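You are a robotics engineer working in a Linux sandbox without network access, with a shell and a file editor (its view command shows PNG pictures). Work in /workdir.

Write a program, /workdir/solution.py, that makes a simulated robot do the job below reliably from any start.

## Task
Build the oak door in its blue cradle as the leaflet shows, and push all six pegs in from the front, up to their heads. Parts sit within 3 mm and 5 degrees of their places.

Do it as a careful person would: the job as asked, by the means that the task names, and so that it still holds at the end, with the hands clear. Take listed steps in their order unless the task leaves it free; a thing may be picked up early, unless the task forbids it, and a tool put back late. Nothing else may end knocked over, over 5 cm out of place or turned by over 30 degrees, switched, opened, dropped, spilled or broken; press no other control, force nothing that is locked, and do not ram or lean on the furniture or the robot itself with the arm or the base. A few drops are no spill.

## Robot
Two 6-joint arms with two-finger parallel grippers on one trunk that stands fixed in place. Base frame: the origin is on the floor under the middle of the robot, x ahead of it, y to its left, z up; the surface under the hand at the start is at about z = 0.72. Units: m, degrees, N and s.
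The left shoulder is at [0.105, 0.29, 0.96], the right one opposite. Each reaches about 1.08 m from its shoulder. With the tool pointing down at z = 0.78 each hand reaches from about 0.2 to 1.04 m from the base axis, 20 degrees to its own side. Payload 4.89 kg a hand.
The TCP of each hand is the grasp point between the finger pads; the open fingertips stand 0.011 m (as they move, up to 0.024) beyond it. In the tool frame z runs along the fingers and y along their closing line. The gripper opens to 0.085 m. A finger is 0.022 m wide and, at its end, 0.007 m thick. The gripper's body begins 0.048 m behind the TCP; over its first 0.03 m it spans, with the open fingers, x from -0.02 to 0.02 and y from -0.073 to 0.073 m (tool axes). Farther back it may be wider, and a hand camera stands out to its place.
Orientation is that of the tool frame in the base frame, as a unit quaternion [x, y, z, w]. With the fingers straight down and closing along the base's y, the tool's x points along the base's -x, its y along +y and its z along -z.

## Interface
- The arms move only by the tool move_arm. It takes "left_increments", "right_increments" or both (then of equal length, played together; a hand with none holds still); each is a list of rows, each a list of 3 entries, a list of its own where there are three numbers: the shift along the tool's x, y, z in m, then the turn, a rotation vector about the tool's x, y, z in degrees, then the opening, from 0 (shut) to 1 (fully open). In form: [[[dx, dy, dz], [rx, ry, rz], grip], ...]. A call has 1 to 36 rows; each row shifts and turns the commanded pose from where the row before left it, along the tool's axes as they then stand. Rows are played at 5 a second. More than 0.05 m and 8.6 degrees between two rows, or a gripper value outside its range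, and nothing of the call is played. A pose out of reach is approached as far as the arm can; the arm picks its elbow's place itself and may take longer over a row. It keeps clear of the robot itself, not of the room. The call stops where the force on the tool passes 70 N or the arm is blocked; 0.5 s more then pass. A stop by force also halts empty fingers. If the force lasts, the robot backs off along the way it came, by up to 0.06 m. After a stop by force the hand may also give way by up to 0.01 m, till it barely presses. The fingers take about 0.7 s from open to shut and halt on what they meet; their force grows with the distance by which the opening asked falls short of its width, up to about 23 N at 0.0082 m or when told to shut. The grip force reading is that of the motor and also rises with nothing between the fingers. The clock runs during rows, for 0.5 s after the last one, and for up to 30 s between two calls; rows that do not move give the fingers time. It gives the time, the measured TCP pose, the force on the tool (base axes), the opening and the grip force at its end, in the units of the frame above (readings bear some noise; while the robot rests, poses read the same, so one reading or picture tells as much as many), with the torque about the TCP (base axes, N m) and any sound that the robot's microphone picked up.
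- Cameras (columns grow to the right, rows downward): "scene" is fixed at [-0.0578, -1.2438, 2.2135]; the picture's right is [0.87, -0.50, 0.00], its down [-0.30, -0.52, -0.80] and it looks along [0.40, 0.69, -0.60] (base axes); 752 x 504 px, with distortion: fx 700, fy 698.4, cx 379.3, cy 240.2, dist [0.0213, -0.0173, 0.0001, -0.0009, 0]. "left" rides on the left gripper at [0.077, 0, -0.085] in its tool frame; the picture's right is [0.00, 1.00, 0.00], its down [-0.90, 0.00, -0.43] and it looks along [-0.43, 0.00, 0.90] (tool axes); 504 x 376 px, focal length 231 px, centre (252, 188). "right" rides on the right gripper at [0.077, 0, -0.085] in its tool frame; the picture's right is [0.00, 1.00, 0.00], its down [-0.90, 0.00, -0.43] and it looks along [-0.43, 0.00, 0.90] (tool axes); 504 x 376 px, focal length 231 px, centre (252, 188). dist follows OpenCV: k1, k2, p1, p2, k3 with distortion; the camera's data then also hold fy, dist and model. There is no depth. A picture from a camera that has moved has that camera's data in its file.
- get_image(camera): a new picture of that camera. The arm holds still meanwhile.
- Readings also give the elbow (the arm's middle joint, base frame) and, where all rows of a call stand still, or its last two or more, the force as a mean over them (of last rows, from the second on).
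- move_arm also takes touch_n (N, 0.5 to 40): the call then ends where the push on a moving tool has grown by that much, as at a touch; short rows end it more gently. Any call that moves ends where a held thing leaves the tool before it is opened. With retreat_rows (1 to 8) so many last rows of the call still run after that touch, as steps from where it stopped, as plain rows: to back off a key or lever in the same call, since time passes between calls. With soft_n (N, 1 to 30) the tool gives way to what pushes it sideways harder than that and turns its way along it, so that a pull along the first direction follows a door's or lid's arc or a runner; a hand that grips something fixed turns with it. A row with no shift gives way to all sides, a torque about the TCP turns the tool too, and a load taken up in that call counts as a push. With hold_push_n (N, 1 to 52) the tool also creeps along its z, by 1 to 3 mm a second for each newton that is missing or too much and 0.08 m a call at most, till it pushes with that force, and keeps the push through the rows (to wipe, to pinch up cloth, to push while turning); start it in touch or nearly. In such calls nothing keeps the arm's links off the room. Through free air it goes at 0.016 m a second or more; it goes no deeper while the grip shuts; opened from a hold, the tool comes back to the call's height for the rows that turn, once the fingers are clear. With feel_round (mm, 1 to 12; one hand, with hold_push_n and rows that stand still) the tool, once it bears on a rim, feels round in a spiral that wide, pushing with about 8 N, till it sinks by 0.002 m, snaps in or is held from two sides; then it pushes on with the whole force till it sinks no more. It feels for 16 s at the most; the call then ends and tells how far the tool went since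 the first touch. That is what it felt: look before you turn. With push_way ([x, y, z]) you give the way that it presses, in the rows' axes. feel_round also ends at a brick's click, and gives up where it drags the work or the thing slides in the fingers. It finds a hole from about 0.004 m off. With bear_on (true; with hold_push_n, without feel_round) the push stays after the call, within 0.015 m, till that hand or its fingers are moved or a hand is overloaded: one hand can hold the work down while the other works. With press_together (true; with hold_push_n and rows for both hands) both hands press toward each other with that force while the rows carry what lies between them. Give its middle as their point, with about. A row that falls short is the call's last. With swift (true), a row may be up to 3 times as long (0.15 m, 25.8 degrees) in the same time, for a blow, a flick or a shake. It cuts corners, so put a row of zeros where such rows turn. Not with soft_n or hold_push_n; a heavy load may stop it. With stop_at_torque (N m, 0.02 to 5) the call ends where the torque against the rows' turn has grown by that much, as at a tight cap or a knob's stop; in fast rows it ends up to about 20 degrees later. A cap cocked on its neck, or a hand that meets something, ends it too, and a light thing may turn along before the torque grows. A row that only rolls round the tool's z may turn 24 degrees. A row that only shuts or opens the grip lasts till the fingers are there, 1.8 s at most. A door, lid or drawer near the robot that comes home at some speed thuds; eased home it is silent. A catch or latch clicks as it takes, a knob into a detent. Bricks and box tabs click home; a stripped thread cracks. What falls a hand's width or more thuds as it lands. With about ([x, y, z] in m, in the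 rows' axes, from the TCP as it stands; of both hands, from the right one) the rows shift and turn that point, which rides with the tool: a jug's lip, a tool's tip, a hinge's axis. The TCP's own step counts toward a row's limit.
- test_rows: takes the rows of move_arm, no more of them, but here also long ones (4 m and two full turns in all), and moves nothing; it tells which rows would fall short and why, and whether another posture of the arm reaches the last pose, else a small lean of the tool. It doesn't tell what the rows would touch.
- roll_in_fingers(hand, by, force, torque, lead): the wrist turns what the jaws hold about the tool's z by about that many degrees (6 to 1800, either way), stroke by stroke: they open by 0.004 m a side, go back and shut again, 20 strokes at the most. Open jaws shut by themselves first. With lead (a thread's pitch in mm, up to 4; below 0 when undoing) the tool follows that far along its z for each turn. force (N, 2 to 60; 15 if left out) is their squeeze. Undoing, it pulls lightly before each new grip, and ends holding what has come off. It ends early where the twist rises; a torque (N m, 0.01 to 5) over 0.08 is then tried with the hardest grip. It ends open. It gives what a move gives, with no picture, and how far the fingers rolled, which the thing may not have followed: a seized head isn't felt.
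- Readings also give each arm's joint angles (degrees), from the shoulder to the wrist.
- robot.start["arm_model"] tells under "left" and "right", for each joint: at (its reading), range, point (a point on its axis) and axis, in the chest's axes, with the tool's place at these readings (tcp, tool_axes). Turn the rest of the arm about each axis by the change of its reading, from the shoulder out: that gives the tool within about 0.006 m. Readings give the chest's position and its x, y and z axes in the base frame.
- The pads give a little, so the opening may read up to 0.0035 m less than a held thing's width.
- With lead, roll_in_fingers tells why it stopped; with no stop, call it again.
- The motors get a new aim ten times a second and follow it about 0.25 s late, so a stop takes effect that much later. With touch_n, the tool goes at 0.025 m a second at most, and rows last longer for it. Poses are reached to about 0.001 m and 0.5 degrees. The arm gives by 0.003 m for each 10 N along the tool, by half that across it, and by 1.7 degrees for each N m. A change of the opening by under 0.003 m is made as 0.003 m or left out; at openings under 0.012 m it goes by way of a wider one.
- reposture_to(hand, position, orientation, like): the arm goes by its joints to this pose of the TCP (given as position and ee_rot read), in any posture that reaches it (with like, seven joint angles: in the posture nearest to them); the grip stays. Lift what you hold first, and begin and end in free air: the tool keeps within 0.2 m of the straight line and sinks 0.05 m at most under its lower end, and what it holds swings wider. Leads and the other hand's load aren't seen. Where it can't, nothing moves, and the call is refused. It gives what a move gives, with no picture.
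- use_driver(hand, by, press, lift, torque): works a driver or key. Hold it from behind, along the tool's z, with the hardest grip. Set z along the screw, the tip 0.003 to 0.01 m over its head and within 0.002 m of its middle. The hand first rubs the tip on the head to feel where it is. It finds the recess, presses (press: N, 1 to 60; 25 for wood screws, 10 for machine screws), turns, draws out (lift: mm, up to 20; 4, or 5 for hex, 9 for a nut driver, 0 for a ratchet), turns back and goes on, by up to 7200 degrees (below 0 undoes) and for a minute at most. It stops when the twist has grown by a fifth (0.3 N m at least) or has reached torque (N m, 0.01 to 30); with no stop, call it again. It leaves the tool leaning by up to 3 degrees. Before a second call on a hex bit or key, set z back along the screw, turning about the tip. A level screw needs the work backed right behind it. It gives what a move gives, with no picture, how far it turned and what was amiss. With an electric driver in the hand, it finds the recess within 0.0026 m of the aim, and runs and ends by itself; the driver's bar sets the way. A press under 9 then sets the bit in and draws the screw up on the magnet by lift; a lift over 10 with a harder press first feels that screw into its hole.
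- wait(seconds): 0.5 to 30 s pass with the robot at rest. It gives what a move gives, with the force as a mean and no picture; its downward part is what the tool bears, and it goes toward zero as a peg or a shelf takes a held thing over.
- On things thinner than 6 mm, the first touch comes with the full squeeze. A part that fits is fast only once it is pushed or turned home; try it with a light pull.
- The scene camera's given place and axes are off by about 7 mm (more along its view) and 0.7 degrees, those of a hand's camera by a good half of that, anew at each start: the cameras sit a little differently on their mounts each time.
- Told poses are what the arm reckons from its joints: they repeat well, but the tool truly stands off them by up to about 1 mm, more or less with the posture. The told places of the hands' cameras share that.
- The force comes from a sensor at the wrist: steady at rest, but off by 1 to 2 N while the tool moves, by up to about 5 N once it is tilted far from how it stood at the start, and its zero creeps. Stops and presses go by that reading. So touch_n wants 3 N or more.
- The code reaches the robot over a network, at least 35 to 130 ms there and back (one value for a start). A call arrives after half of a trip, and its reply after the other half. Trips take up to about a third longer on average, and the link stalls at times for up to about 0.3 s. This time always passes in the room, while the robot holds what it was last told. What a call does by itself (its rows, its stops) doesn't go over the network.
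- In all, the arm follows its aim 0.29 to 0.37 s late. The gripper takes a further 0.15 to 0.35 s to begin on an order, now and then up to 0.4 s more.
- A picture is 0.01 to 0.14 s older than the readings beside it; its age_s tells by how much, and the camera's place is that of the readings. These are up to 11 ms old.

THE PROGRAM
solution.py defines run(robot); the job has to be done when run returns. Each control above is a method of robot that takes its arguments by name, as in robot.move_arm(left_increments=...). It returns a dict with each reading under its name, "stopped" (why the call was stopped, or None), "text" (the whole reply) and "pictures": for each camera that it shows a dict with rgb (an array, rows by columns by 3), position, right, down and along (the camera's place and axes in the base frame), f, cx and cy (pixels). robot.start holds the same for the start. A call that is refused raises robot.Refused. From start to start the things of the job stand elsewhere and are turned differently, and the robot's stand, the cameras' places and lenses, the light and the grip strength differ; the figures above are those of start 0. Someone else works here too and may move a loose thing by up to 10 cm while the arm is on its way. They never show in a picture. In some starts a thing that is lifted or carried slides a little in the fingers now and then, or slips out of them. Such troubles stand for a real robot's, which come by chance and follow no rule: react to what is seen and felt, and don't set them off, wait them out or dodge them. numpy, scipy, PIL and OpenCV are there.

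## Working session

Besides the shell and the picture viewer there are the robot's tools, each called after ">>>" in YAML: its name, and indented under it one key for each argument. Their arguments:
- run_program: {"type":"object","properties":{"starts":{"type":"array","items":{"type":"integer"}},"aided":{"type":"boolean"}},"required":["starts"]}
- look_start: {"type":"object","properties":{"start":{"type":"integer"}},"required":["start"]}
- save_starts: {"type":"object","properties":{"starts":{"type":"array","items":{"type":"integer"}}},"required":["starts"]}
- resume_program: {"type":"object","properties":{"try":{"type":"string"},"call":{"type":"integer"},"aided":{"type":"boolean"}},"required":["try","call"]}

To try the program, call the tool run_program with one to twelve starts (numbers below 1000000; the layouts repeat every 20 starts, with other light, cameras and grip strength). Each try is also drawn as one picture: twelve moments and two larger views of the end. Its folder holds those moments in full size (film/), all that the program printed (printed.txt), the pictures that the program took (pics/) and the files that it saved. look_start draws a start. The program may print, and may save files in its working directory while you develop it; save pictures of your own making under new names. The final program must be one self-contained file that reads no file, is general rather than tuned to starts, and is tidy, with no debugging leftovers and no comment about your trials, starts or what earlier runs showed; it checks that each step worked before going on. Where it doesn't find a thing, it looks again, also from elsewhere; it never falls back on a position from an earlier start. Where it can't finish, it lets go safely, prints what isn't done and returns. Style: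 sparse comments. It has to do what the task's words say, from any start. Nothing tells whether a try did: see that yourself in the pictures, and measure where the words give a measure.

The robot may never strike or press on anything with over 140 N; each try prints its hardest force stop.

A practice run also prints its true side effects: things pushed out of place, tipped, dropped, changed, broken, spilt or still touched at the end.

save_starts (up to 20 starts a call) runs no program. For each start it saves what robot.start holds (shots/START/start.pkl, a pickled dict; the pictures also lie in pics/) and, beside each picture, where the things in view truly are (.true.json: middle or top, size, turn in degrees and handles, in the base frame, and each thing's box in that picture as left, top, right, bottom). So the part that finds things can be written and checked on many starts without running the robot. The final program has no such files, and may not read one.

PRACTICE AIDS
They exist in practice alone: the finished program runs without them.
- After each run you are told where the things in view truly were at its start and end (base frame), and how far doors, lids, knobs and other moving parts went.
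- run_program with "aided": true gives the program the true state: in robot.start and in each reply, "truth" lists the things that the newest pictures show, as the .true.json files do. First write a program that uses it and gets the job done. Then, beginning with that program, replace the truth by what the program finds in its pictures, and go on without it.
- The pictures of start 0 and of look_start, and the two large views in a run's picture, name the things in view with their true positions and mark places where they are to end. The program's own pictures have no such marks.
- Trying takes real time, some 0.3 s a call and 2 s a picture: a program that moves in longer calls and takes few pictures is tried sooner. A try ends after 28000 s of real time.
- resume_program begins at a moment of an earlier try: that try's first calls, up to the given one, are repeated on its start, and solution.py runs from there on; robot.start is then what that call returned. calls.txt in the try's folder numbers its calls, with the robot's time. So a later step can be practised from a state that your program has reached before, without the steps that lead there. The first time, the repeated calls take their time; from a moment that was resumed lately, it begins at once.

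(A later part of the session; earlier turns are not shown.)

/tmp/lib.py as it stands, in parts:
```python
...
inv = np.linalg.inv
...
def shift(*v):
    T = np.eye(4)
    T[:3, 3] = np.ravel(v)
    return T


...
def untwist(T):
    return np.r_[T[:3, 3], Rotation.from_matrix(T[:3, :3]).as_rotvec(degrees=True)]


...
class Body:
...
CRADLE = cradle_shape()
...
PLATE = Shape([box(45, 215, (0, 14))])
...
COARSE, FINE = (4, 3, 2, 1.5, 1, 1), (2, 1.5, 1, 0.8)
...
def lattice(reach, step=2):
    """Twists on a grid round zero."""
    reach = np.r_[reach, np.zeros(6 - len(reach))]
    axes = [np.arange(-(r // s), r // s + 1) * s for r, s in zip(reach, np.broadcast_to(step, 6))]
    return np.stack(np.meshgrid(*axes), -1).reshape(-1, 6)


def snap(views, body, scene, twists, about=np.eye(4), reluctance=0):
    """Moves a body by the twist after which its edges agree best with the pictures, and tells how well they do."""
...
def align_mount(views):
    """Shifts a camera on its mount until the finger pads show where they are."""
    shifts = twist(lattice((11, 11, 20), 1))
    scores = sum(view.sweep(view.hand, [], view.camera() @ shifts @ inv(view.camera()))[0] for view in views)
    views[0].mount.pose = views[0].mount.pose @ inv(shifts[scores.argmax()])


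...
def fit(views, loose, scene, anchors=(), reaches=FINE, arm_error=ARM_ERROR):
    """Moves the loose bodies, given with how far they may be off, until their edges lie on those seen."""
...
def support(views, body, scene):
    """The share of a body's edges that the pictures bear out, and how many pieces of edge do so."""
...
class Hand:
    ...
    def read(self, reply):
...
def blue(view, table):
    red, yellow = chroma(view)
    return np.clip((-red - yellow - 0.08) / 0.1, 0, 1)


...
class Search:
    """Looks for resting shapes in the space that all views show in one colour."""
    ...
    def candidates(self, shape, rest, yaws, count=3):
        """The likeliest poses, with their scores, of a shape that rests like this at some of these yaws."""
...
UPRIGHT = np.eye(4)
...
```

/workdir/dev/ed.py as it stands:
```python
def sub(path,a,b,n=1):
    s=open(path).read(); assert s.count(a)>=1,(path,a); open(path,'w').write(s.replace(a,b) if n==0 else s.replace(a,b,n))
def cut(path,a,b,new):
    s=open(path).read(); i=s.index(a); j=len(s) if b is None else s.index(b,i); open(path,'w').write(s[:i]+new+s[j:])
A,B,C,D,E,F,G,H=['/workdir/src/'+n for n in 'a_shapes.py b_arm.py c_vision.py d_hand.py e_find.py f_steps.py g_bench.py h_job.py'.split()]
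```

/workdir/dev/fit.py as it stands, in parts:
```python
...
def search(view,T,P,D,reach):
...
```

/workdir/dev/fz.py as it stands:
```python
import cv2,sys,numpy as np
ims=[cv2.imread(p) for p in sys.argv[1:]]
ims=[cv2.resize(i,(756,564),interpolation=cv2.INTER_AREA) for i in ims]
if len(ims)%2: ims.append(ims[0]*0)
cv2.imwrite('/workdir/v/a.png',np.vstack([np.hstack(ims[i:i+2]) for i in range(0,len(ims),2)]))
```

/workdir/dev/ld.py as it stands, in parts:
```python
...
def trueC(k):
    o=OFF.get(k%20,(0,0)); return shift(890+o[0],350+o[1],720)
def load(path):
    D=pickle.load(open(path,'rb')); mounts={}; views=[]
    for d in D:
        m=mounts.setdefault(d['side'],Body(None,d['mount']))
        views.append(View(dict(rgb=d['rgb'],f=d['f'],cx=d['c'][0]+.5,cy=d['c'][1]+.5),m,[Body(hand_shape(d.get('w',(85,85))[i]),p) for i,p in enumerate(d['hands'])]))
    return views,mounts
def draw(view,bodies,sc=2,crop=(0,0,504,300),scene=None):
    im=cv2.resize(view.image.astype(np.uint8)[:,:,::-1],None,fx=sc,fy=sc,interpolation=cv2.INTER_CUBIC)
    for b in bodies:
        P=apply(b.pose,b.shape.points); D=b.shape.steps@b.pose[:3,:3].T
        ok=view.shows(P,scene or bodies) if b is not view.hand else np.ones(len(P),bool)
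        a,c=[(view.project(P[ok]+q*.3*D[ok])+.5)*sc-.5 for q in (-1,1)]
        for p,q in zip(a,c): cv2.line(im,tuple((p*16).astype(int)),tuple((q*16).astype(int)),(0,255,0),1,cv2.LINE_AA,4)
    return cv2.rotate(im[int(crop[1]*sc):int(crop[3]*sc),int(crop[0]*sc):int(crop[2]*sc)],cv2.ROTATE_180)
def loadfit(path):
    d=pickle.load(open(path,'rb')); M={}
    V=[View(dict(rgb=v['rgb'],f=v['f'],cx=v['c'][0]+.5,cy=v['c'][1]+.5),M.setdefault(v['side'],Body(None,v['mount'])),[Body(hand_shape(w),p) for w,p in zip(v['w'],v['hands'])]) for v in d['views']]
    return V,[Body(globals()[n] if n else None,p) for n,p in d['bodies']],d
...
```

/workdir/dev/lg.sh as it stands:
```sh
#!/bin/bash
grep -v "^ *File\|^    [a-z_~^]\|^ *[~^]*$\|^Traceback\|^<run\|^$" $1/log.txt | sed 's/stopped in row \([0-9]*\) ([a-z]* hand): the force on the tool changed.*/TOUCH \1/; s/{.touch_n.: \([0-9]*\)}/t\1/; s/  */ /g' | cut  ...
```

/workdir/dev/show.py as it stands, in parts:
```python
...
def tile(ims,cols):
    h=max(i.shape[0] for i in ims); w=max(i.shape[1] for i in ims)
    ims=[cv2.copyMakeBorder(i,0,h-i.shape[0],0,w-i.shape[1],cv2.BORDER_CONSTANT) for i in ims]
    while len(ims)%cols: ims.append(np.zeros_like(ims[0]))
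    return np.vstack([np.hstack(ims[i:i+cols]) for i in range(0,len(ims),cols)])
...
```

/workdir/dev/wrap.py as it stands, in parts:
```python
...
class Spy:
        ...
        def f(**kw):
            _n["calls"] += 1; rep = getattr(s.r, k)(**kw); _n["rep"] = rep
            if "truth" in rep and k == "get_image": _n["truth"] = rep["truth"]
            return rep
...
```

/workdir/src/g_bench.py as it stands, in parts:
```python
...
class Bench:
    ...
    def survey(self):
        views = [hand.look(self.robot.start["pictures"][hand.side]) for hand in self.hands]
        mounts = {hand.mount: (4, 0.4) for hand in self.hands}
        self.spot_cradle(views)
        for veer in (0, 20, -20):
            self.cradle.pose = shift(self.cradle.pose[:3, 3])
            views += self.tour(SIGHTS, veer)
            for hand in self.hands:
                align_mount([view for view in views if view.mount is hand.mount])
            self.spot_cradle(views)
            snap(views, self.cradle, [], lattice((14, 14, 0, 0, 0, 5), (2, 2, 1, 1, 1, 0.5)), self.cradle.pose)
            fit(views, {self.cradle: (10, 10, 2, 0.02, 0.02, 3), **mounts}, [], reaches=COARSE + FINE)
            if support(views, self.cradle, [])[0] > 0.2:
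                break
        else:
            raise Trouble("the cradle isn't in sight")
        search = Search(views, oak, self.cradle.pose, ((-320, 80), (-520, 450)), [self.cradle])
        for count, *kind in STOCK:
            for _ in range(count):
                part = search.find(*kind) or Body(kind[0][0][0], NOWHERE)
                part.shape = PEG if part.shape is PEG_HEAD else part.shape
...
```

```bash
cd /workdir && sh dev/lg.sh runs/017_start26 | grep -A48 -m1 "== pick end" | cut -c1-165
```

```text
== pick end left cost 0.0 w45 z [ 0.5 -0.02 -0.87] cam [-0.87 0.03 -0.5 ] real 120s
 #50 t126 r n26 at [-434.9 -660.6 390.1] err [ 0.3 0. -0.2] 0.2° F [ 0.2 -0.6 -0.2] w19.5 
 #51 t132 l n17 at [-223.1 280.7 344.3] err [ 0.4 -0. -0.9] 0.3° F [ 1.9 -1.1 -0.3] w60.9 
 #52 t134 l n6 at [-223.8 281. 195.2] err [-0.3 0.4 0. ] 0.2° F [ 0.8 -1.2 -0.2] w60.9 
 fit005 end [-196.2 280.9 103.4 0. -0. 0.7] moved [-0. 0. -0.1 0.1 -0.1 0. ] sup [[0.58, 43.72]]
 #54 t136 l n5 at [-216.4 281. 184.9] err [ 0.6 0.3 -0.4] 0.3° F [ 0.1 -1. 0.1] w60.9 
 #55 t138 l n9 at [-200.3 281.3 156.8] err [-0.2 0.5 0.7] 0.3° F [ 0.5 -0.9 0.1] w60.9 t8 
 #56 t140 l n4 at [-200.2 281.2 156.9] err [-0.1 0.4 0.8] 0.3° F [ 1.2 -1.4 0.1] w45.1 
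 #57 t143 l n11 at [-199.9 281. 204.1] err [ 0.2 0.2 -0. ] 0.3° F [ 0.8 -1.3 -1.7] w45.1 t20 
== place left rail left z [ 0.5 -0.02 -0.87] cam [-0.87 0.04 -0.5 ]
 #58 t146 l n10 at [-63. 154.5 263.1] err [ 0.6 -0. -0.1] 0.4° F [ 0.9 -0.9 -0.8] w45.1 
 #59 t148 l n5 at [ -3.8 157.6 263. ] err [-0.1 0.5 -0.2] 0.2° F [ 0.1 -1.2 -1.2] w45.1 
 #60 t154 r n26 at [-32. 1.8 243.6] err [-1.5 0.9 -1.2] 0.2° F [ 0.9 -4. -0.1] w19.5 
 slid [ 0. 0. -0.] views 2
 fit006 end [ -0.5 157.6 210.1 -0.1 0. 0.2] moved [-0.3 -0.3 0.6 -0. -0.2 0. ] sup [[0.69, 47.4], [0.74, 69.13]]
 #63 t156 l n3 at [ -3.9 158.1 266.1] err [-0.1 0.3 0.2] 0.2° F [ 0.9 -1.1 -1.4] w45.1 t6 
 #64 t158 l n9 at [ -3.3 157.9 248.1] err [0.5 0.1 0.2] 0.2° F [ 0.7 -1. -0.8] w45.1 t6 
 #65 t160 l n18 at [ -3.4 158.3 243.4] err [ 0.5 0.5 33.7] 0.2° F [ 1. -1.8 1.6] w45.1 t6 TOUCH 6
 #66 t163 l n16 at [ -3.9 158.8 234. ] err [-0.5 0.5 24.1] 0.7° F [1.2 0.2 4.1] w45.1 t10 TOUCH 10
 #67 t165 l n12 at [ -4.1 158.4 232.7] err [-0.2 -0.4 22.8] 0.2° F [ 1.2 -1.7 3.3] w44.7 t13 TOUCH 7
 #68 t167 l n12 at [ -3.7 158.9 229.6] err [ 0.4 0.5 19.7] 0.5° F [ 1.3 -0.4 3.9] w45.1 t13 TOUCH 8
 #69 t184 l n3 at [ -5.2 160.5 225.2] err [-1.4 1.6 -4.4] 0.9° F [2.3 0.9 6.8] w44.7 {'hold_push_n': 10, 'feel_round': 3, 'push_way': [0.5071322985539373, -0.0124410
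 #70 t186 l n9 at [ -5.2 160. 223.9] err [-0.1 -0.5 14. ] 1.2° F [ 0.8 -1.4 3.3] w44.7 t12 TOUCH 7
 INSERT left rail MISS goal [ -0.3 157.6 159.9] part [ -1.3 160.5 171. ]
 #71 t188 l n7 at [ -3.6 157.6 246.1] err [ 0.2 -0.2 -1.8] 0.6° F [ 1. -0.9 -0.9] w44.7 t20 
 #72 t190 l n6 at [ -3.9 157.7 264.3] err [-0.1 -0.1 -1.6] 0.6° F [ 0.9 -1.1 -1.4] w44.7 t20 
 #73 t191 l n3 at [ -3.9 157.7 264.2] err [-0.1 -0.1 -1.7] 0.6° F [ 0.8 -1.1 -1.3] w44.7 
 #74 t192 r n3 at [-31.4 0. 246.4] err [-0.3 -0.4 -0.2] 0.2° F [ 1.1 -3.6 -0.5] w19.5 
 slid [-4. -6. 1.2] views 2
 fit007 end [ -1.1 157.4 218.9 -0.4 1.9 -0. ] moved [-0.1 0.4 0.4 0.1 0.4 0. ] sup [[0.65, 41.67], [0.82, 72.79]]
 #77 t194 l n4 at [ -3.8 157.6 258. ] err [ 0.1 0.1 -0.3] 0.3° F [ 1.3 -1.9 -0.9] w44.7 t6 
 #78 t196 r n3 at [-30.4 1.2 247.8] err [-0.1 0.1 -0.3] 0.2° F [ 0.5 -4.1 -0.5] w19.5 
 slid [0. 0. 0.] views 2
 fit008 end [ 0.1 157.9 212.8 0.1 0.2 -0.1] moved [-0.1 0.2 -0.1 0.1 -0.1 -0. ] sup [[0.66, 42.33], [0.78, 66.95]]
 #81 t198 l n3 at [ -3.8 157.6 258.1] err [-0.2 0.4 -0.3] 0.2° F [ 1.5 -1.5 -1. ] w44.7 t6 
 #82 t200 l n9 at [ -3.2 157.1 240. ] err [ 0.4 -0.1 -0.4] 0.2° F [ 1.3 -0.8 -0.8] w44.7 t6 
 #83 t202 l n18 at [ -2.7 157.3 233.1] err [ 0.9 -0. 30.3] 0.4° F [ 1.2 -0.8 0.4] w44.7 t6 TOUCH 7
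 #84 t204 l n15 at [ -3.7 159.1 222.1] err [-0.9 1.9 19.7] 1.2° F [1.1 1.3 4.3] w45.1 t10 TOUCH 10
 #85 t206 l n10 at [ -3.1 158.8 221.4] err [ 0.6 -0.3 19. ] 0.3° F [2.4 1.1 4.7] w44.7 t13 TOUCH 7
 #86 t208 l n10 at [ -2.9 158.5 219.1] err [ 0.2 -0.4 16.7] 0.5° F [ 1.1 -0.6 4.1] w45.1 t13 TOUCH 8
 #87 t225 l n3 at [ -3. 158.6 212. ] err [-0.1 0.1 -7.1] 2.6° F [2.3 3.6 6.6] w44.7 {'hold_push_n': 10, 'feel_round': 3, 'push_way': [0.5234789526004922, -0.00787092
 #88 t227 l n6 at [ -3.1 158.6 211.8] err [-0.1 0.1 9.4] 1.0° F [ 1.3 -1.3 2.6] w44.7 t12 TOUCH 6
 INSERT left rail MISS goal [ 0.5 157.4 160.1] part [ 1.5 161.1 166.6]
 #89 t230 l n8 at [ -3.2 157.3 238.7] err [ 0.4 0.1 -1.7] 0.4° F [ 1.1 -0.7 -1.4] w44.7 t20 
 #90 t231 l n6 at [ -2.8 157.3 256.6] err [ 0.8 -0. -1.8] 0.3° F [ 1.4 -1. -1.7] w44.7 t20 
 #91 t233 l n3 at [ -2.8 157.3 256.4] err [ 0.8 -0. -2. ] 0.3° F [ 1.6 -0.6 -1.4] w44.7 
 #92 t234 r n3 at [-29. 1.4 246.9] err [0.3 0.5 0.5] 0.3° F [ 1.1 -3.7 -0.2] w19.5 
 slid [-6. -6. 3.5] views 2
 fit009 end [ 0.2 157.6 219.8 0.1 2.9 0.3] moved [-1. 0.1 0.1 0. -0.7 0. ] sup [[0.68, 30.85], [0.79, 66.03]]
```

```bash
cd /workdir && python3 - <<'EOF'
exec(open('/workdir/dev/ld.py').read())
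import os
for d in sorted(glob.glob('runs/01[57]_start*')):
    k=int(d.split('start')[1]); f=sorted(glob.glob(d+'/state*.pkl'))
    st=pickle.load(open(f[0],'rb')); C=np.array(st['cradle'])
    print(d,untwist(inv(trueC(k))@C).round(1),[untwist(inv(np.array(st['hands'][0]['mount']))@np.array(h['mount'])).round(1) for h in st['hands'][1:]])
EOF
python3 dev/fz.py runs/017_start26/fit006_0.jpg runs/017_start26/fit006_1.jpg
```

```text
runs/015_start20 [ 0.9 -0.6  0.3  0.   0.  -0.1] [array([ 6.5, -2.1,  3. , -0.1,  0.1, -0.2])]
runs/015_start21 [ 0.1 -0.1  0.6  0.   0.  -0.1] [array([-2.4,  2.1, -5. ,  0.1, -0.4,  0.1])]
runs/015_start22 [ 0.9 -0.3  0.6 -0.   0.  -0. ] [array([-0.3, -6.1, -0.6,  0.3, -0.1, -0.1])]
runs/015_start26 [ 0.1  0.1  0.1 -0.   0.   0. ] [array([ 0.4,  1.8, 12.5,  0. , -0.9,  0.1])]
runs/015_start27 [-0.3  0.4 -0.4  0.   0.   0. ] [array([-5.8, -3. , -6.8,  0.5, -0. , -0.3])]
runs/015_start29 [ 0.3 -0.4  0.2  0.   0.  -0.1] [array([-1.9, -4.1,  9.7, -0.1,  0.7, -0. ])]
runs/015_start30 [ 0.3 -0.3  0.  -0.   0.   0. ] [array([-2.6,  0.5, -6.8,  0.5,  0.4, -0.2])]
runs/017_start21 [ 0.4 -0.   0.5  0.   0.  -0. ] [array([-2.3,  2.1, -5. ,  0.1, -0.4,  0.1])]
runs/017_start23 [1.3 0.7 0.7 0.  0.  0.1] [array([-0.6,  2.6, -0.2,  0.2,  0. , -0.2])]
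runs/017_start24 [ 0.3 -0.6  0.6 -0.   0.  -0.1] [array([-3.2,  0.4,  1.2,  0.2,  0.1,  0.2])]
runs/017_start25 [ 0.2 -0.2  0.  -0.   0.  -0.1] [array([-2.4, -3.5, -0.1, -0.3,  0.1, -0.1])]
runs/017_start26 [ 4.1  0.5 -0.4 -0.  -0.  -2.5] [array([ 0.4,  1.7, 12.5, -0. , -0.9,  0.1])]
runs/017_start27 [-0.2  0.3 -0.7  0.   0.   0. ] [array([-5.8, -3.1, -6.9,  0.5, -0. , -0.3])]
runs/017_start30 [ 0.3 -0.1 -0.  -0.   0.  -0. ] [array([-2.6,  0.5, -6.8,  0.5,  0.4, -0.2])]
runs/017_start33 [-0.2  0.3 -0.4 -0.   0.   0. ] [array([ 0.4, -3.2,  1.5,  0.1,  0.2,  0.1])]
```

View /workdir/v/a.png

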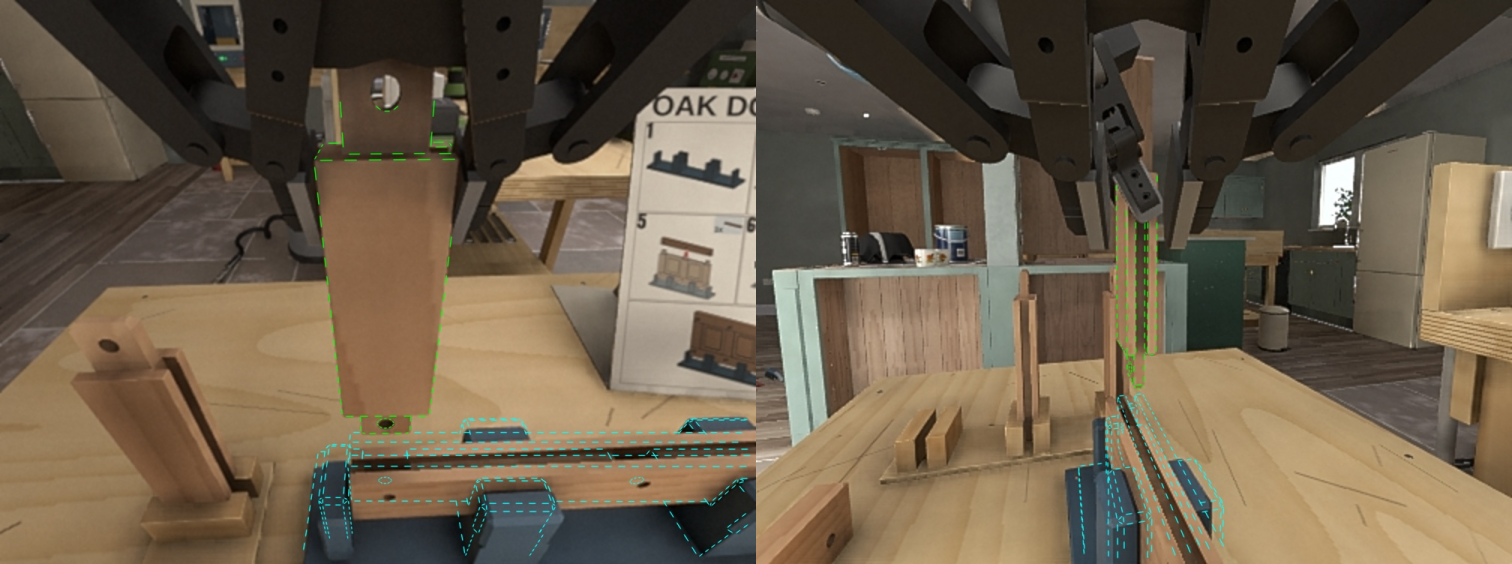

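```bash
cd /workdir && export OMP_NUM_THREADS=1 OPENBLAS_NUM_THREADS=1 && cat > dev/tc.py <<'EOF'
exec(open('/workdir/dev/ld.py').read())
def getviews(run):
    V,B,d=loadfit(f'{run}/tour1.pkl'); return V
if __name__=='__main__':
  for run in sys.argv[1:]:
    k=int(run.split('start')[1]); V=getviews(run); C=trueC(k)
    mounts={v.mount:(4,.4) for v in V}
    for m in mounts: align_mount([v for v in V if v.mount is m])
    s=Search(V,blue,shift(720*Z),((400,1200),850)); c=Body(CRADLE,s.candidates(PLATE,UPRIGHT,np.arange(-90,90,3),1)[0][1])
    e=lambda: untwist(inv(C)@c.pose)[[0,1,2,5]].round(1)
    print(run,len(V),'spot',e(),end=' ')
    sc=snap(V,c,[],lattice((14,14,0,0,0,5),(2,2,1,1,1,.5)),c.pose); print('snap',e(),'%.2f'%sc,'true %.2f'%snap(V,Body(CRADLE,C),[],np.zeros((1,6))),end=' ')
    fit(V,{c:(10,10,2,.02,.02,3),**mounts},[],reaches=COARSE+FINE); print('fit',e(),'%.2f'%support(V,c,[])[0],flush=True)
    if len(sys.argv)==2:
        cv2.imwrite('/workdir/v/a.png',tile([cv2.resize(draw(v,[c]),None,fx=.5,fy=.5,interpolation=cv2.INTER_AREA) for v in V],3))
EOF
python3 dev/tc.py runs/015_start2[0-6] runs/017_start2[134]; python3 dev/tc.py runs/017_start26
```

```text
runs/015_start20 8 spot [2. 0. 0. 0.] snap [ 0.   0.   0.  -0.5] 0.58 true 0.57 fit [ 1.  -0.7  0.2 -0.1] 0.72
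runs/015_start21 8 spot [0. 2. 0. 0.] snap [0. 0. 0. 0.] 0.56 true 0.56 fit [-0.1 -0.3  0.5 -0.1] 0.70
runs/015_start22 8 spot [0. 2. 0. 0.] snap [ 0. -2.  0.  0.] 0.58 true 0.55 fit [ 0.9 -0.4  0.4 -0.1] 0.75
runs/015_start26 8 spot [16.  2.  0. -3.] snap [ 1.8 -1.3  0.  -0. ] 0.41 true 0.47 fit [-0.   0.1  0.1  0.1] 0.60
runs/017_start21 8 spot [0. 2. 0. 0.] snap [-2.  0.  0.  0.] 0.55 true 0.55 fit [ 0.4  0.   0.4 -0. ] 0.69
runs/017_start23 8 spot [10.  4.  0. -3.] snap [ 1.8  0.4  0.  -0. ] 0.59 true 0.58 fit [1.1 0.8 0.5 0.1] 0.73
runs/017_start24 8 spot [2. 0. 0. 0.] snap [ 2.  -4.   0.  -0.5] 0.51 true 0.45 fit [ 0.4 -0.8  0.5 -0.1] 0.68
runs/017_start26 8 spot [20.  2.  0. -3.] snap [ 5.8 -1.3  0.  -2.5] 0.33 true 0.45 fit [ 5.6  0.4 -0.3 -2.5] 0.38
```

```bash
cd /workdir && python3 - <<'EOF'
exec(open('/workdir/dev/ld.py').read())
V,B,d=loadfit('runs/017_start26/tour1.pkl')
ims=[]
for v in V:
    m=blue(v,None); im=v.image.astype(np.uint8)[:,:,::-1].copy(); im[m>.5]=(255,0,255); ims.append(cv2.rotate(im[:300],cv2.ROTATE_180))
cv2.imwrite('v/a.png',tile(ims,3))
EOF
```

```text
(no output)
```

View /workdir/v/a.png

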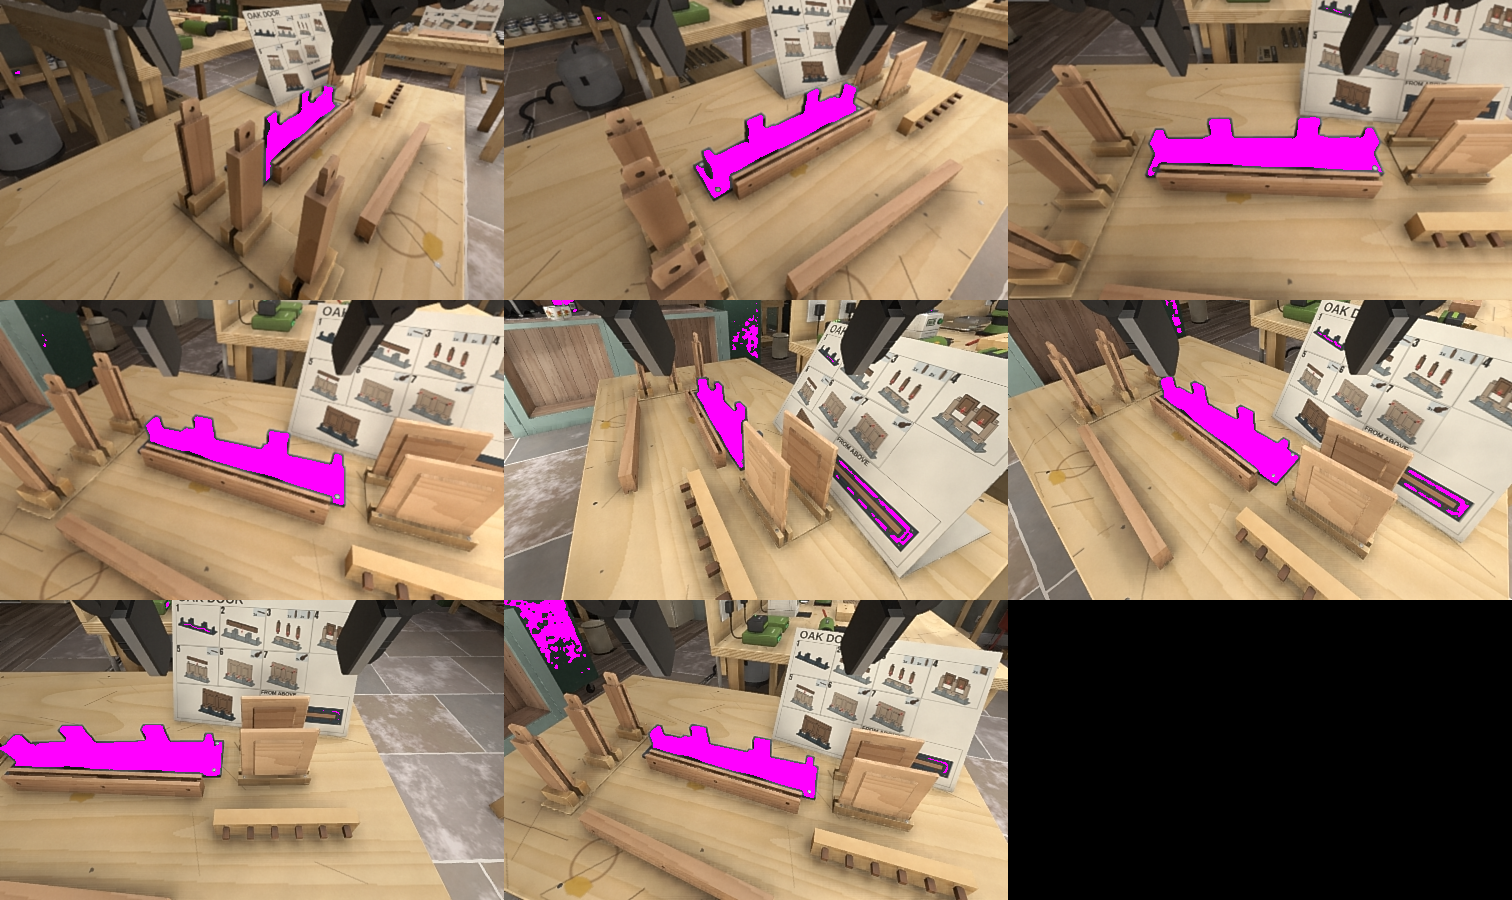

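```bash
cd /workdir && python3 - <<'EOF'
exec(open('dev/ed.py').read())
sub(G,"lattice((14, 14, 0, 0, 0, 5), (2, 2, 1, 1, 1, 0.5))","lattice((40, 14, 0, 0, 0, 6), (2, 2, 1, 1, 1, 0.5))")
sub(G,"for veer in (0, 20, -20):","for veer, enough in ((0, 0.5), (20, 0.42), (-20, 0.3)):")
sub(G,"support(views, self.cradle, [])[0] > 0.2:","support(views, self.cradle, [])[0] > enough:")
EOF
sh dev/lg.sh runs/017_start21 | grep -A400 -m1 "HUNT end" | grep -v "^ #.* [lr] n[0-9]* at .*w[0-9.]* $" | head -75 | cut -c1-165
```

```text
 HUNT end True tour 2 [-148. 144. 42.] up [0.91 0.04 0.41] sup 0.71 agree 0.77
== pick end left cost 5.5 w45 z [ 0.82 -0.06 -0.57] cam [-0.56 0.09 -0.82] real 168s
 fit006 end [-148.2 143.3 42.6 -1.3 -65.5 -6.1] moved [ 0.1 -0.3 0.6 -0. 0.1 0.1] sup [[0.6, 32.44]]
 #100 t224 l n9 at [-196.5 147.1 66.1] err [-0.2 -0.1 0.1] 0.1° F [-2.6 -1.9 0.7] w62.0 t8 
 #102 t229 l n11 at [-196.3 147. 113.4] err [ 0. -0.2 -0.6] 0.5° F [-1.9 0.5 -3.7] w44.9 t20 
== place left rail left z [-0.17 0. -0.98] cam [-0.98 0. 0.17]
 slid [0. 2. 1.2] views 2
 fit007 end [ 0. 157. 210.1 -0. 1.4 -0.1] moved [ 0.1 0.1 -1.5 -0. 0.3 -0. ] sup [[0.7, 55.59], [0.67, 64.85]]
 #108 t244 l n3 at [ 2.6 157.4 270.7] err [-0.1 0.1 -0.1] 0.4° F [ 1. -0.4 -1.7] w44.9 t6 
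 #109 t246 l n9 at [ 2.6 157.4 252.5] err [-0.1 0.1 -0.3] 0.4° F [ 0.9 0.5 -0.3] w44.9 t6 
 #110 t250 l n18 at [ 3.2 157.3 218.2] err [0.5 0. 3.1] 0.4° F [0. 0.2 1. ] w44.9 t6 TOUCH 18
 INSERT left rail ok goal [ 0.4 157.4 160.1] part [ 0.9 157.5 160.5]
== looks_seated real 191s
 slid [0. 0. 0.] views 2
 fit008 end [ 0.9 157.6 160.5 0.1 0.2 0.3] moved [ 0. 0. 0. -0. 0.2 -0. ] sup [[0.64, 51.24], [0.7, 58.42]]
 looks_seated -> True
 fit009 end [ 0.7 157.6 160.7 0.1 -0. 0. ] moved [ 0.4 0.2 -0.4 0.1 -0. 0. ] sup [[0.69, 43.26], [0.74, 85.32]]
 CHECK left rail ok [ 0.4 0.2 0.6 0.1 -0. 0. ]
== pick end left cost 2.9 w45 z [-0.34 0.01 -0.94] cam [-0.94 0.01 0.34] real 195s
 fit010 end [-80.3 290.1 104.4 0.1 -0. -0.4] moved [-0.1 0.2 0.6 0. 0.2 0.2] sup [[0.65, 40.3]]
 #123 t271 l n9 at [-77.1 289.6 157. ] err [ 0.5 -0.4 -0.6] 0.6° F [ 1. 0. -0.1] w61.6 t8 
 #125 t276 l n11 at [-77.7 289.7 204.9] err [-0.1 -0.3 -0.7] 0.5° F [ 0.9 1.2 -1.3] w44.9 t20 
== place right rail left z [ 0.34 -0. -0.94] cam [ 0.94 -0. 0.34]
 slid [ 2. -0. 1.2] views 2
 fit011 end [ 3.4 -157.6 217.6 -2.6 -0. 179.9] moved [ 0.6 0.2 -0.3 0. 0.4 -0. ] sup [[0.27, 18.14], [0.41, 20.9]]
 #131 t290 l n3 at [ -6. -158.1 269.3] err [-0.5 -0.3 3.8] 0.8° F [0.5 0.3 6.8] w44.9 t6 
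 slid [0. 0. 1.2] views 2
 fit012 end [ 1.2 -157.9 216.1 -4. 0.5 179.7] moved [ 0.7 0.4 -0.9 0. 0.6 -0. ] sup [[0.27, 18.9], [0.42, 21.35]]
 #135 t293 l n3 at [ -5.5 -158.3 269.4] err [-0. -0.2 2.9] 0.8° F [1.2 0.1 6.2] w44.9 t6 
 #136 t295 l n9 at [ -5.4 -158.8 269.8] err [ 0.1 -0.7 21.3] 0.5° F [-0.2 1.6 2.2] w44.9 t6 TOUCH 4
 #137 t296 l n26 at [ -6.4 -158.5 269.7] err [-1. 0.3 59.2] 0.5° F [-0.2 0.1 1.1] w44.9 t6 TOUCH 4
 #138 t298 l n26 at [ -6. -158.2 269.7] err [ 0.4 0.3 59.2] 0.7° F [-0.6 -0.4 3.2] w44.9 t10 TOUCH 6
 #139 t300 l n26 at [ -6.1 -158.3 269.6] err [-0.1 -0.1 59.1] 0.2° F [-0.2 -0.6 4.5] w44.9 t13 TOUCH 7
 #140 t302 l n26 at [ -5.9 -158. 269. ] err [ 0.2 0.3 58.5] 0.4° F [-0.6 1.4 6.4] w44.9 t13 TOUCH 8
 #141 t319 l n3 at [ -4.8 -158.1 268.7] err [ 1.1 -0.1 -0.3] 1.2° F [-1. 1. 5.8] w44.9 {'hold_push_n': 10, 'feel_round': 3, 'push_way': [-0.28706191887984506, -0.001
 #142 t321 l n26 at [ -4.4 -157.9 268.1] err [ 0.4 0.2 57.6] 1.1° F [0.2 1. 7.2] w44.9 t12 TOUCH 8
 INSERT right rail MISS goal [ -0.6 -157.6 160. ] part [ 0.9 -157.5 214.7]
 #143 t323 l n6 at [ -5.7 -159.4 258. ] err [-0.2 -1.3 9.5] 1.1° F [-1.3 -1.7 20.9] w44.9 t20 
 #144 t325 l n6 at [ -5.3 -157.2 265.4] err [ 0.2 0.9 -1.1] 0.1° F [0.4 0.8 4.9] w44.9 t20 
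 slid [-2. 0. 3.5] views 2
 fit013 end [ 0.5 -157.4 211.1 -6.1 0.2 179.9] moved [ 0.3 -0.5 -0.4 -0. 0.3 -0. ] sup [[0.26, 19.37], [0.55, 31.86]]
 #149 t329 l n3 at [ -1.7 -158.5 265.5] err [ 0.9 -0.9 -2. ] 0.1° F [1.4 0.3 1.7] w44.9 t6 
 slid [-0. -4. 1.2] views 2
 fit014 end [ 1.2 -158.9 214. -3.5 0.4 180. ] moved [ 0.9 -0.2 -0.8 -0. 1. 0. ] sup [[0.22, 14.76], [0.51, 30.5]]
 #153 t332 l n3 at [ -2.1 -158.8 265.4] err [-0.5 -1.5 0.8] 0.3° F [0. 0. 1.2] w44.9 t6 TOUCH 3
 INSERT right rail MISS goal [ -0.6 -157.5 160.1] part [ -0.8 -159.1 213.9]
 #154 t334 l n6 at [ -1.2 -159.1 257.2] err [ 0.4 -1.8 10.6] 1.4° F [-1.2 -2.1 15.8] w44.9 t20 
 #155 t336 l n6 at [ -1.1 -156.5 265.2] err [0.5 0.8 0.6] 0.5° F [0.8 0.8 1.3] w44.9 t20 
 slid [0. 0. 1.2] views 2
 fit015 end [ 1.5 -157.2 212.8 -4. 0. 179.9] moved [ 0.6 -0.5 -0.9 0. 1. 0. ] sup [[0.19, 12.6], [0.51, 28.84]]
== hand_over real 255s
!! TROUBLE the part slipped out of the fingers
 #161 lost at [ -76. -113. 239.] stopped in row 12 (left hand): the held thing left the tool; the commanded pose is now the measured one of 36 
== take_stock real 262s
 HUNT end True tour 4 [-109. -152. 24.] up [-0. -1. -0.03] sup 0.62 agree 0.96
== pick centre left cost 0.0 w45 z [ 0.5 -0. -0.86] cam [-0.86 0.01 -0.5 ] real 303s
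 fit016 centre [ 20. 289.8 104.1 0.1 -0.1 -0.4] moved [ 0.1 -0.2 0.3 0.1 0. -0. ] sup [[0.73, 61.2]]
 #203 t434 l n9 at [ 15.7 289.6 156.4] err [-0.3 -0.1 -0.3] 0.2° F [-1.1 -0.7 -1.1] w61.2 t8 
 #205 t440 l n11 at [ 15.9 290.2 204.1] err [-0.1 0.5 -0.6] 0.3° F [-1. -0.6 -2. ] w44.9 t20 
== place centre rail left z [ 0.5 -0. -0.86] cam [-0.86 0. -0.5 ]
 slid [ 2. 2. -1.2] views 2
 fit017 centre [ -0.3 -0.1 209.3 0. -0.5 -0.2] moved [ 0.5 -0.1 -0.8 -0. 0.8 -0. ] sup [[0.77, 60.29], [0.69, 65.32]]
 #211 t454 l n3 at [ -4. 0.4 269.1] err [-0. 0.2 -0.1] 0.4° F [-0.2 0.1 -2. ] w44.9 t6 
 #212 t456 l n9 at [ -3.9 0.4 251.5] err [0.1 0.2 0.3] 0.4° F [-0.4 -0.2 -1.4] w44.9 t6 
 #213 t460 l n18 at [ -4.2 0.6 216.5] err [-0.2 0.4 3.6] 0.4° F [-0.3 0.4 0.2] w44.9 t6 TOUCH 18
 INSERT centre rail ok goal [ 0.2 0.1 160.1] part [ -0.1 0.5 160.4]
== looks_seated real 322s
 slid [0. 0. 1.2] views 2
 fit018 centre [ -0.3 0.6 160.2 0. 0.2 0.4] moved [ 0.7 0.1 -0.2 -0. -1. -0. ] sup [[0.7, 47.73], [0.63, 51.3]]
 looks_seated -> True
 fit019 centre [ -0.2 0.5 160.4 -0. 0. -0.1] moved [ 0. 0.4 -0.8 -0. 0. -0.1] sup [[0.71, 60.61], [0.71, 80.29]]
 CHECK centre rail ok [ 0. 0.5 0.2 -0. 0. -0.1]
== pick end right cost 0.0 w22 z [ 0.03 0.01 -1. ] cam [-0.89 -0.46 -0.03] real 329s
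 fit020 end [-109. -152.1 24. -54.9 -90.6 87.9] moved [ 0. 0.4 -0.3 -0.1 -0. -0. ] sup [[0.41, 50.87]]
 #226 t484 r n9 at [-109.1 -152.3 44.5] err [ 0.4 0.1 -0.5] 0.1° F [-0.3 -0.5 1.2] w37.6 t8 
```

```bash
cd /workdir && python3 dev/fz.py runs/017_start21/fit011_0.jpg runs/017_start21/fit011_1.jpg runs/017_start21/fit020_0.jpg runs/017_start21/fit023_1.jpg;  sh dev/lg.sh runs/017_start21 | grep -B8 -A3 "fit011" | cut -c1-150;  sh dev/lg.sh runs/017_start21 | grep -A45 "fit020" | grep -v "^ #" | cut -c1-150
```

```text
 #123 t271 l n9 at [-77.1 289.6 157. ] err [ 0.5 -0.4 -0.6] 0.6° F [ 1. 0. -0.1] w61.6 t8 
 #124 t273 l n4 at [-77.1 289.6 157. ] err [ 0.5 -0.4 -0.6] 0.5° F [1.6 0.3 0.1] w44.9 
 #125 t276 l n11 at [-77.7 289.7 204.9] err [-0.1 -0.3 -0.7] 0.5° F [ 0.9 1.2 -1.3] w44.9 t20 
== place right rail left z [ 0.34 -0. -0.94] cam [ 0.94 -0. 0.34]
 #126 t280 l n16 at [-59.4 86.5 374.3] err [-0.1 0.5 0.5] 0.4° F [ 1. 1.1 -0.7] w44.9 
 #127 t284 l n15 at [ -3.3 -157.8 269.9] err [ 0. -0.2 4.3] 0.2° F [0.1 2.3 3.1] w44.9 
 #128 t288 r n16 at [ -38.4 -304.5 252.5] err [0.1 1. 0. ] 0.3° F [ 1. -3.6 1.3] w19.6 
 slid [ 2. -0. 1.2] views 2
 fit011 end [ 3.4 -157.6 217.6 -2.6 -0. 179.9] moved [ 0.6 0.2 -0.3 0. 0.4 -0. ] sup [[0.27, 18.14], [0.41, 20.9]]
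 #131 t290 l n3 at [ -6. -158.1 269.3] err [-0.5 -0.3 3.8] 0.8° F [0.5 0.3 6.8] w44.9 t6 
 #132 t291 r n3 at [ -39.1 -306.2 251.4] err [-0.4 -0.1 -0.7] 0.3° F [ 1.1 -3.4 0.9] w19.6 
 slid [0. 0. 1.2] views 2
 fit020 end [-109. -152.1 24. -54.9 -90.6 87.9] moved [ 0. 0.4 -0.3 -0.1 -0. -0. ] sup [[0.41, 50.87]]
== hand_over real 338s
== pick end left giver cost 0.2 w45 z [-0.17 -0.57 -0.81] cam [ 0.19 -0.82 0.54] real 343s
 slid [ 0. 0. -0.] views 2
 fit021 end [-169.9 -100.1 200.4 -56.5 -40.2 -68.7] moved [-0.4 -0.2 0.3 0.1 -0.2 -0.1] sup [[0.67, 61.94], [0.27, 26.5]]
 hand_over -> True
== place right rail left z [ 0.5 -0. -0.87] cam [-0.87 0. -0.5 ]
 slid [ 0. -0. 0.] views 2
 fit022 end [ -0.4 -157.2 213.4 -0.1 -0.3 -179.8] moved [ 0.4 0. -0.3 -0. -0.1 0. ] sup [[0.72, 57.02], [0.67, 39.19]]
 INSERT right rail ok goal [ -0.5 -157.4 160.1] part [ -1.4 -157.4 160.3]
== looks_seated real 370s
 slid [ 0. -2. 0.] views 2
 fit023 end [ -1.3 -157.4 160.6 -0.6 0.1 179.8] moved [ 1.1 -0. -1.5 -0. 0.3 0. ] sup [[0.71, 45.97], [0.74, 34.01]]
 looks_seated -> True
 fit024 end [ -0.7 -157.5 160.8 -0. 0.1 180. ] moved [-0.2 -0.2 -0.4 0. 0. -0. ] sup [[0.67, 55.33], [0.75, 48.73]]
 CHECK right rail ok [ 0.2 0.1 0.6 0. 0. -0. ]
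== pick panel left cost 4.6 w8 z [ 0. -0.58 -0.82] cam [-0.01 -0.82 0.58] real 375s
 fit025 panel [ -50.1 -319.9 79.3 -0.2 -0.2 -0.1] moved [ 0.2 0.3 0.1 -0. 0.2 0.1] sup [[0.68, 59.86]]
```

View /workdir/v/a.png

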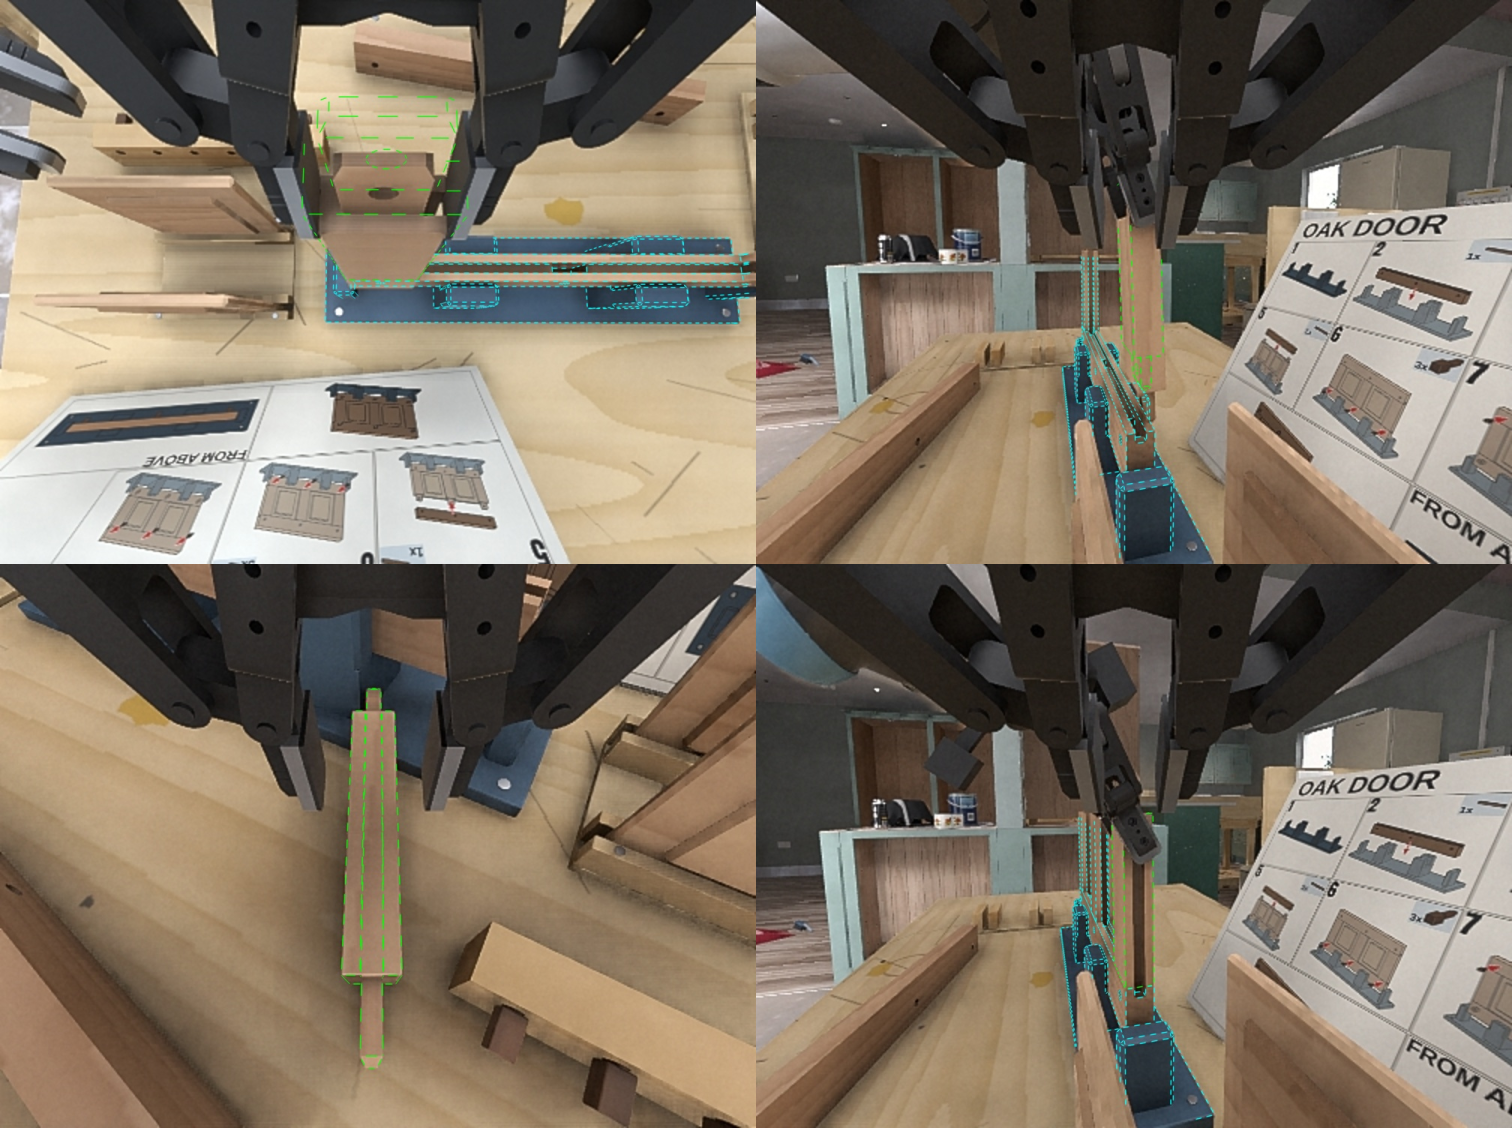

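```bash
cd /workdir && sh dev/lg.sh runs/017_start26 | grep -B3 -A40 "HUNT end True tour 7" | tail -24 | cut -c1-175; ls runs/017_start26/state5*; ls runs/017_start26/film | head -20; grep -n "^5[01][0-9] \|^52" runs/017_start26/calls.txt | tail -12 | tr '\n' ';'
```

```text
 #508 t1143 r n9 at [ -39.6 -152.6 302.5] err [-0.7 -0.1 0.3] 0.4° F [-1.8 -1.2 0.1] w19.5 
== pick end left cost 5.7 w45 z [ 0.18 0.01 -0.98] cam [0.98 0.04 0.18] real 750s
 #510 t1150 r n21 at [-434.5 -660.4 391.1] err [0.7 0.2 0.8] 0.2° F [ 0. 0.4 -0.1] w19.5 
 #511 t1157 l n28 at [-13.2 -62.8 385.1] err [0.3 1.1 1.5] 0.4° F [-0.2 1.2 0.1] w61.5 
 #512 t1160 l n9 at [ 48.1 -59.8 123.7] err [1.7 1.4 0.1] 0.3° F [0. 0.1 0.2] w61.5 
 fit044 end [ 95.5 -57.6 49.5 -153.4 -6. -89.3] moved [-0.4 0.4 0.5 -0.1 -0. -0. ] sup [[0.63, 56.46]]
 #514 t1161 l n4 at [ 48.2 -61.3 112.6] err [ 0. 0.2 -0.4] 0.4° F [0. 0.2 0. ] w61.5 
 #515 t1164 l n9 at [ 53.8 -61.1 79.4] err [-0.5 -0.2 -0.4] 0.3° F [ 0.5 0.1 -0.3] w61.5 t8 
 #516 t1166 l n4 at [ 53.8 -61.1 79.3] err [-0.5 -0.2 -0.5] 0.3° F [ 0.2 0. -0.2] w45.1 
 #517 t1169 l n11 at [ 54.2 -61. 127.8] err [-0.1 -0.1 -0. ] 0.3° F [ 0.5 0.8 -1.5] w45.1 t20 
== place left rail left z [ 0.77 -0.03 -0.64] cam [-0.64 0.03 -0.77]
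 #518 t1171 r n3 at [-435.3 -661.6 390.3] err [-0.2 -1. 0. ] 0.3° F [-0.1 -0.4 -0.3] w19.5 
!! TROUBLE the left hand has no free way
== set_down real 763s
 #519 t1178 l n42 at [ 38. -107.3 115.6] err [315.3 212.8 53.4] 136.9° F [ 9.8 -2.7 -1.9] w44.7 stopped in row 10 (left hand): the force on the tool passed its limit at 96 N (
!! TROUBLE the left hand was stopped: stopped in row 10 (left hand): the force on the tool passed its limit at 96 N (the readings are from after the stop); the commanded pose 
== set_down real 769s
!! TROUBLE the part slipped out of the fingers
 #520 lost at [ -18. -159. 166.] stopped in row 10 (left hand): the held thing left the tool; the commanded pose is now the measured one of 19 
 #521 t1185 l n7 at [ -25.5 -144.7 203.4] err [ 2.6 3.1 -5.1] 1.7° F [41.6 8.8 -5.7] w7.1 
 #522 t1187 l n7 at [-32.3 -89.7 248.8] err [ -6.1 -74.4 -62.7] 0.9° F [ 1.4 0.3 -0.1] w0.0 stopped in row 3 (left hand): the held thing left the tool; the commanded pose is n
!! TROUBLE the left hand was stopped: stopped in row 3 (left hand): the held thing left the tool; the commanded pose is now the measured one
 #523 t1191 l n18 at [-474.2 217.6 389.9] err [ 0.1 -1. -0.4] 0.4° F [ 0.4 0.3 -0.5] w0.0 
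done real 779s
runs/017_start26/state509.pkl
runs/017_start26/state517.pkl
00_0s.png
01_55s.png
02_78s.png
03_126s.png
04_194s.png
05_287s.png
06_370s.png
07_521s.png
08_727s.png
09_962s.png
10_1070s.png
11_1191s.png
512:512 1159.5 s move_arm;513:513 1159.6 s get_image;514:514 1161.2 s move_arm;515:515 1163.7 s move_arm;516:516 1165.8 s move_arm;517:517 1168.8 s move_arm;518:518 1171.4 s move_arm;519:519 1178.0 s move_arm;520:520 1183.1 s move_arm;521:521 1185.3 s move_arm;522:522 1186.8 s move_arm;523:523 1191.2 s move_arm;
```

```bash
cd /workdir && grep -H "lost at" runs/01[2-7]*/log.txt | sed 's/stopped in \(row [0-9]*\).*measured one/\1/; s/  */ /g; s/.log.txt//' | cut -c1-110; grep -h "slid" runs/01[2-7]*/log.txt | python3 -c "
import sys,re,numpy as np
A=np.array([np.array(re.search(r'\[([^\]]*)\]',l).group(1).split(),float) for l in sys.stdin]); print(len(A),np.histogram(A[:,1],[-20,-3,3,5,7,9,11,20])[0])"; grep -h "== place [a-z]* [rps][ati][inl]" runs/015_start2[12]/log.txt | cut -c1-100
```

```text
runs/012_start0: #148 lost at [ -37. -193. 408.] row 6 of 13 thud
runs/014_start20: #97 lost at [-34. 100. 457.] row 5 of 15 thud
runs/014_start21: #30 lost at [-94. -31. 134.] row 5 of 10 
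runs/014_start22: #72 lost at [-65. 80. 384.] row 15 of 15 thud
runs/014_start23: #121 lost at [-29. -31. 334.] row 7 of 13 thud
runs/014_start27: #51 lost at [-64. 157. 266.] row 10 of 10 thud
runs/015_start20: #30 lost at [-83. 3. 158.] row 5 of 8 
runs/017_start21: #161 lost at [ -76. -113. 239.] row 12 of 36 
runs/017_start21: #784 lost at [-33. -77. 360.] row 10 of 11 thud
runs/017_start26: #457 lost at [-79. -65. 211.] row 10 of 16 
runs/017_start26: #520 lost at [ -18. -159. 166.] row 10 of 19 
548 [ 26 508   8   3   2   0   1]
== place lower stile left z [-0. -0. -1.] cam [-0. -1.  0.]
== place left rail left z [ 0.5  -0.   -0.87] cam [-0.87  0.   -0.5 ]
== place right rail left z [ 0.34 -0.   -0.94] cam [ 0.94 -0.    0.34]
== place centre rail left z [ 0.5  -0.   -0.87] cam [-0.87  0.   -0.5 ]
== place left panel left z [-0.   -0.57 -0.82] cam [-0.   -0.82  0.57]
== place right panel right z [ 0.    0.41 -0.91] cam [-0.   -0.91 -0.41]
== place upper stile left z [-0.   -0.21 -0.98] cam [-0.   -0.98  0.21]
== place lower stile left z [-0. -0. -1.] cam [-0. -1.  0.]
== place left rail left z [ 0.5  -0.   -0.87] cam [-0.87  0.   -0.5 ]
== place right rail left z [ 0.18 -0.   -0.98] cam [-0.98  0.   -0.18]
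== place centre rail left z [ 0.5  -0.   -0.87] cam [-0.87  0.   -0.5 ]
== place left panel left z [-0.  0. -1.] cam [-0. -1. -0.]
== place right panel left z [-0.   -0.41 -0.91] cam [-0.   -0.91  0.41]
== place upper stile left z [-0.  0. -1.] cam [-0. -1. -0.]
```

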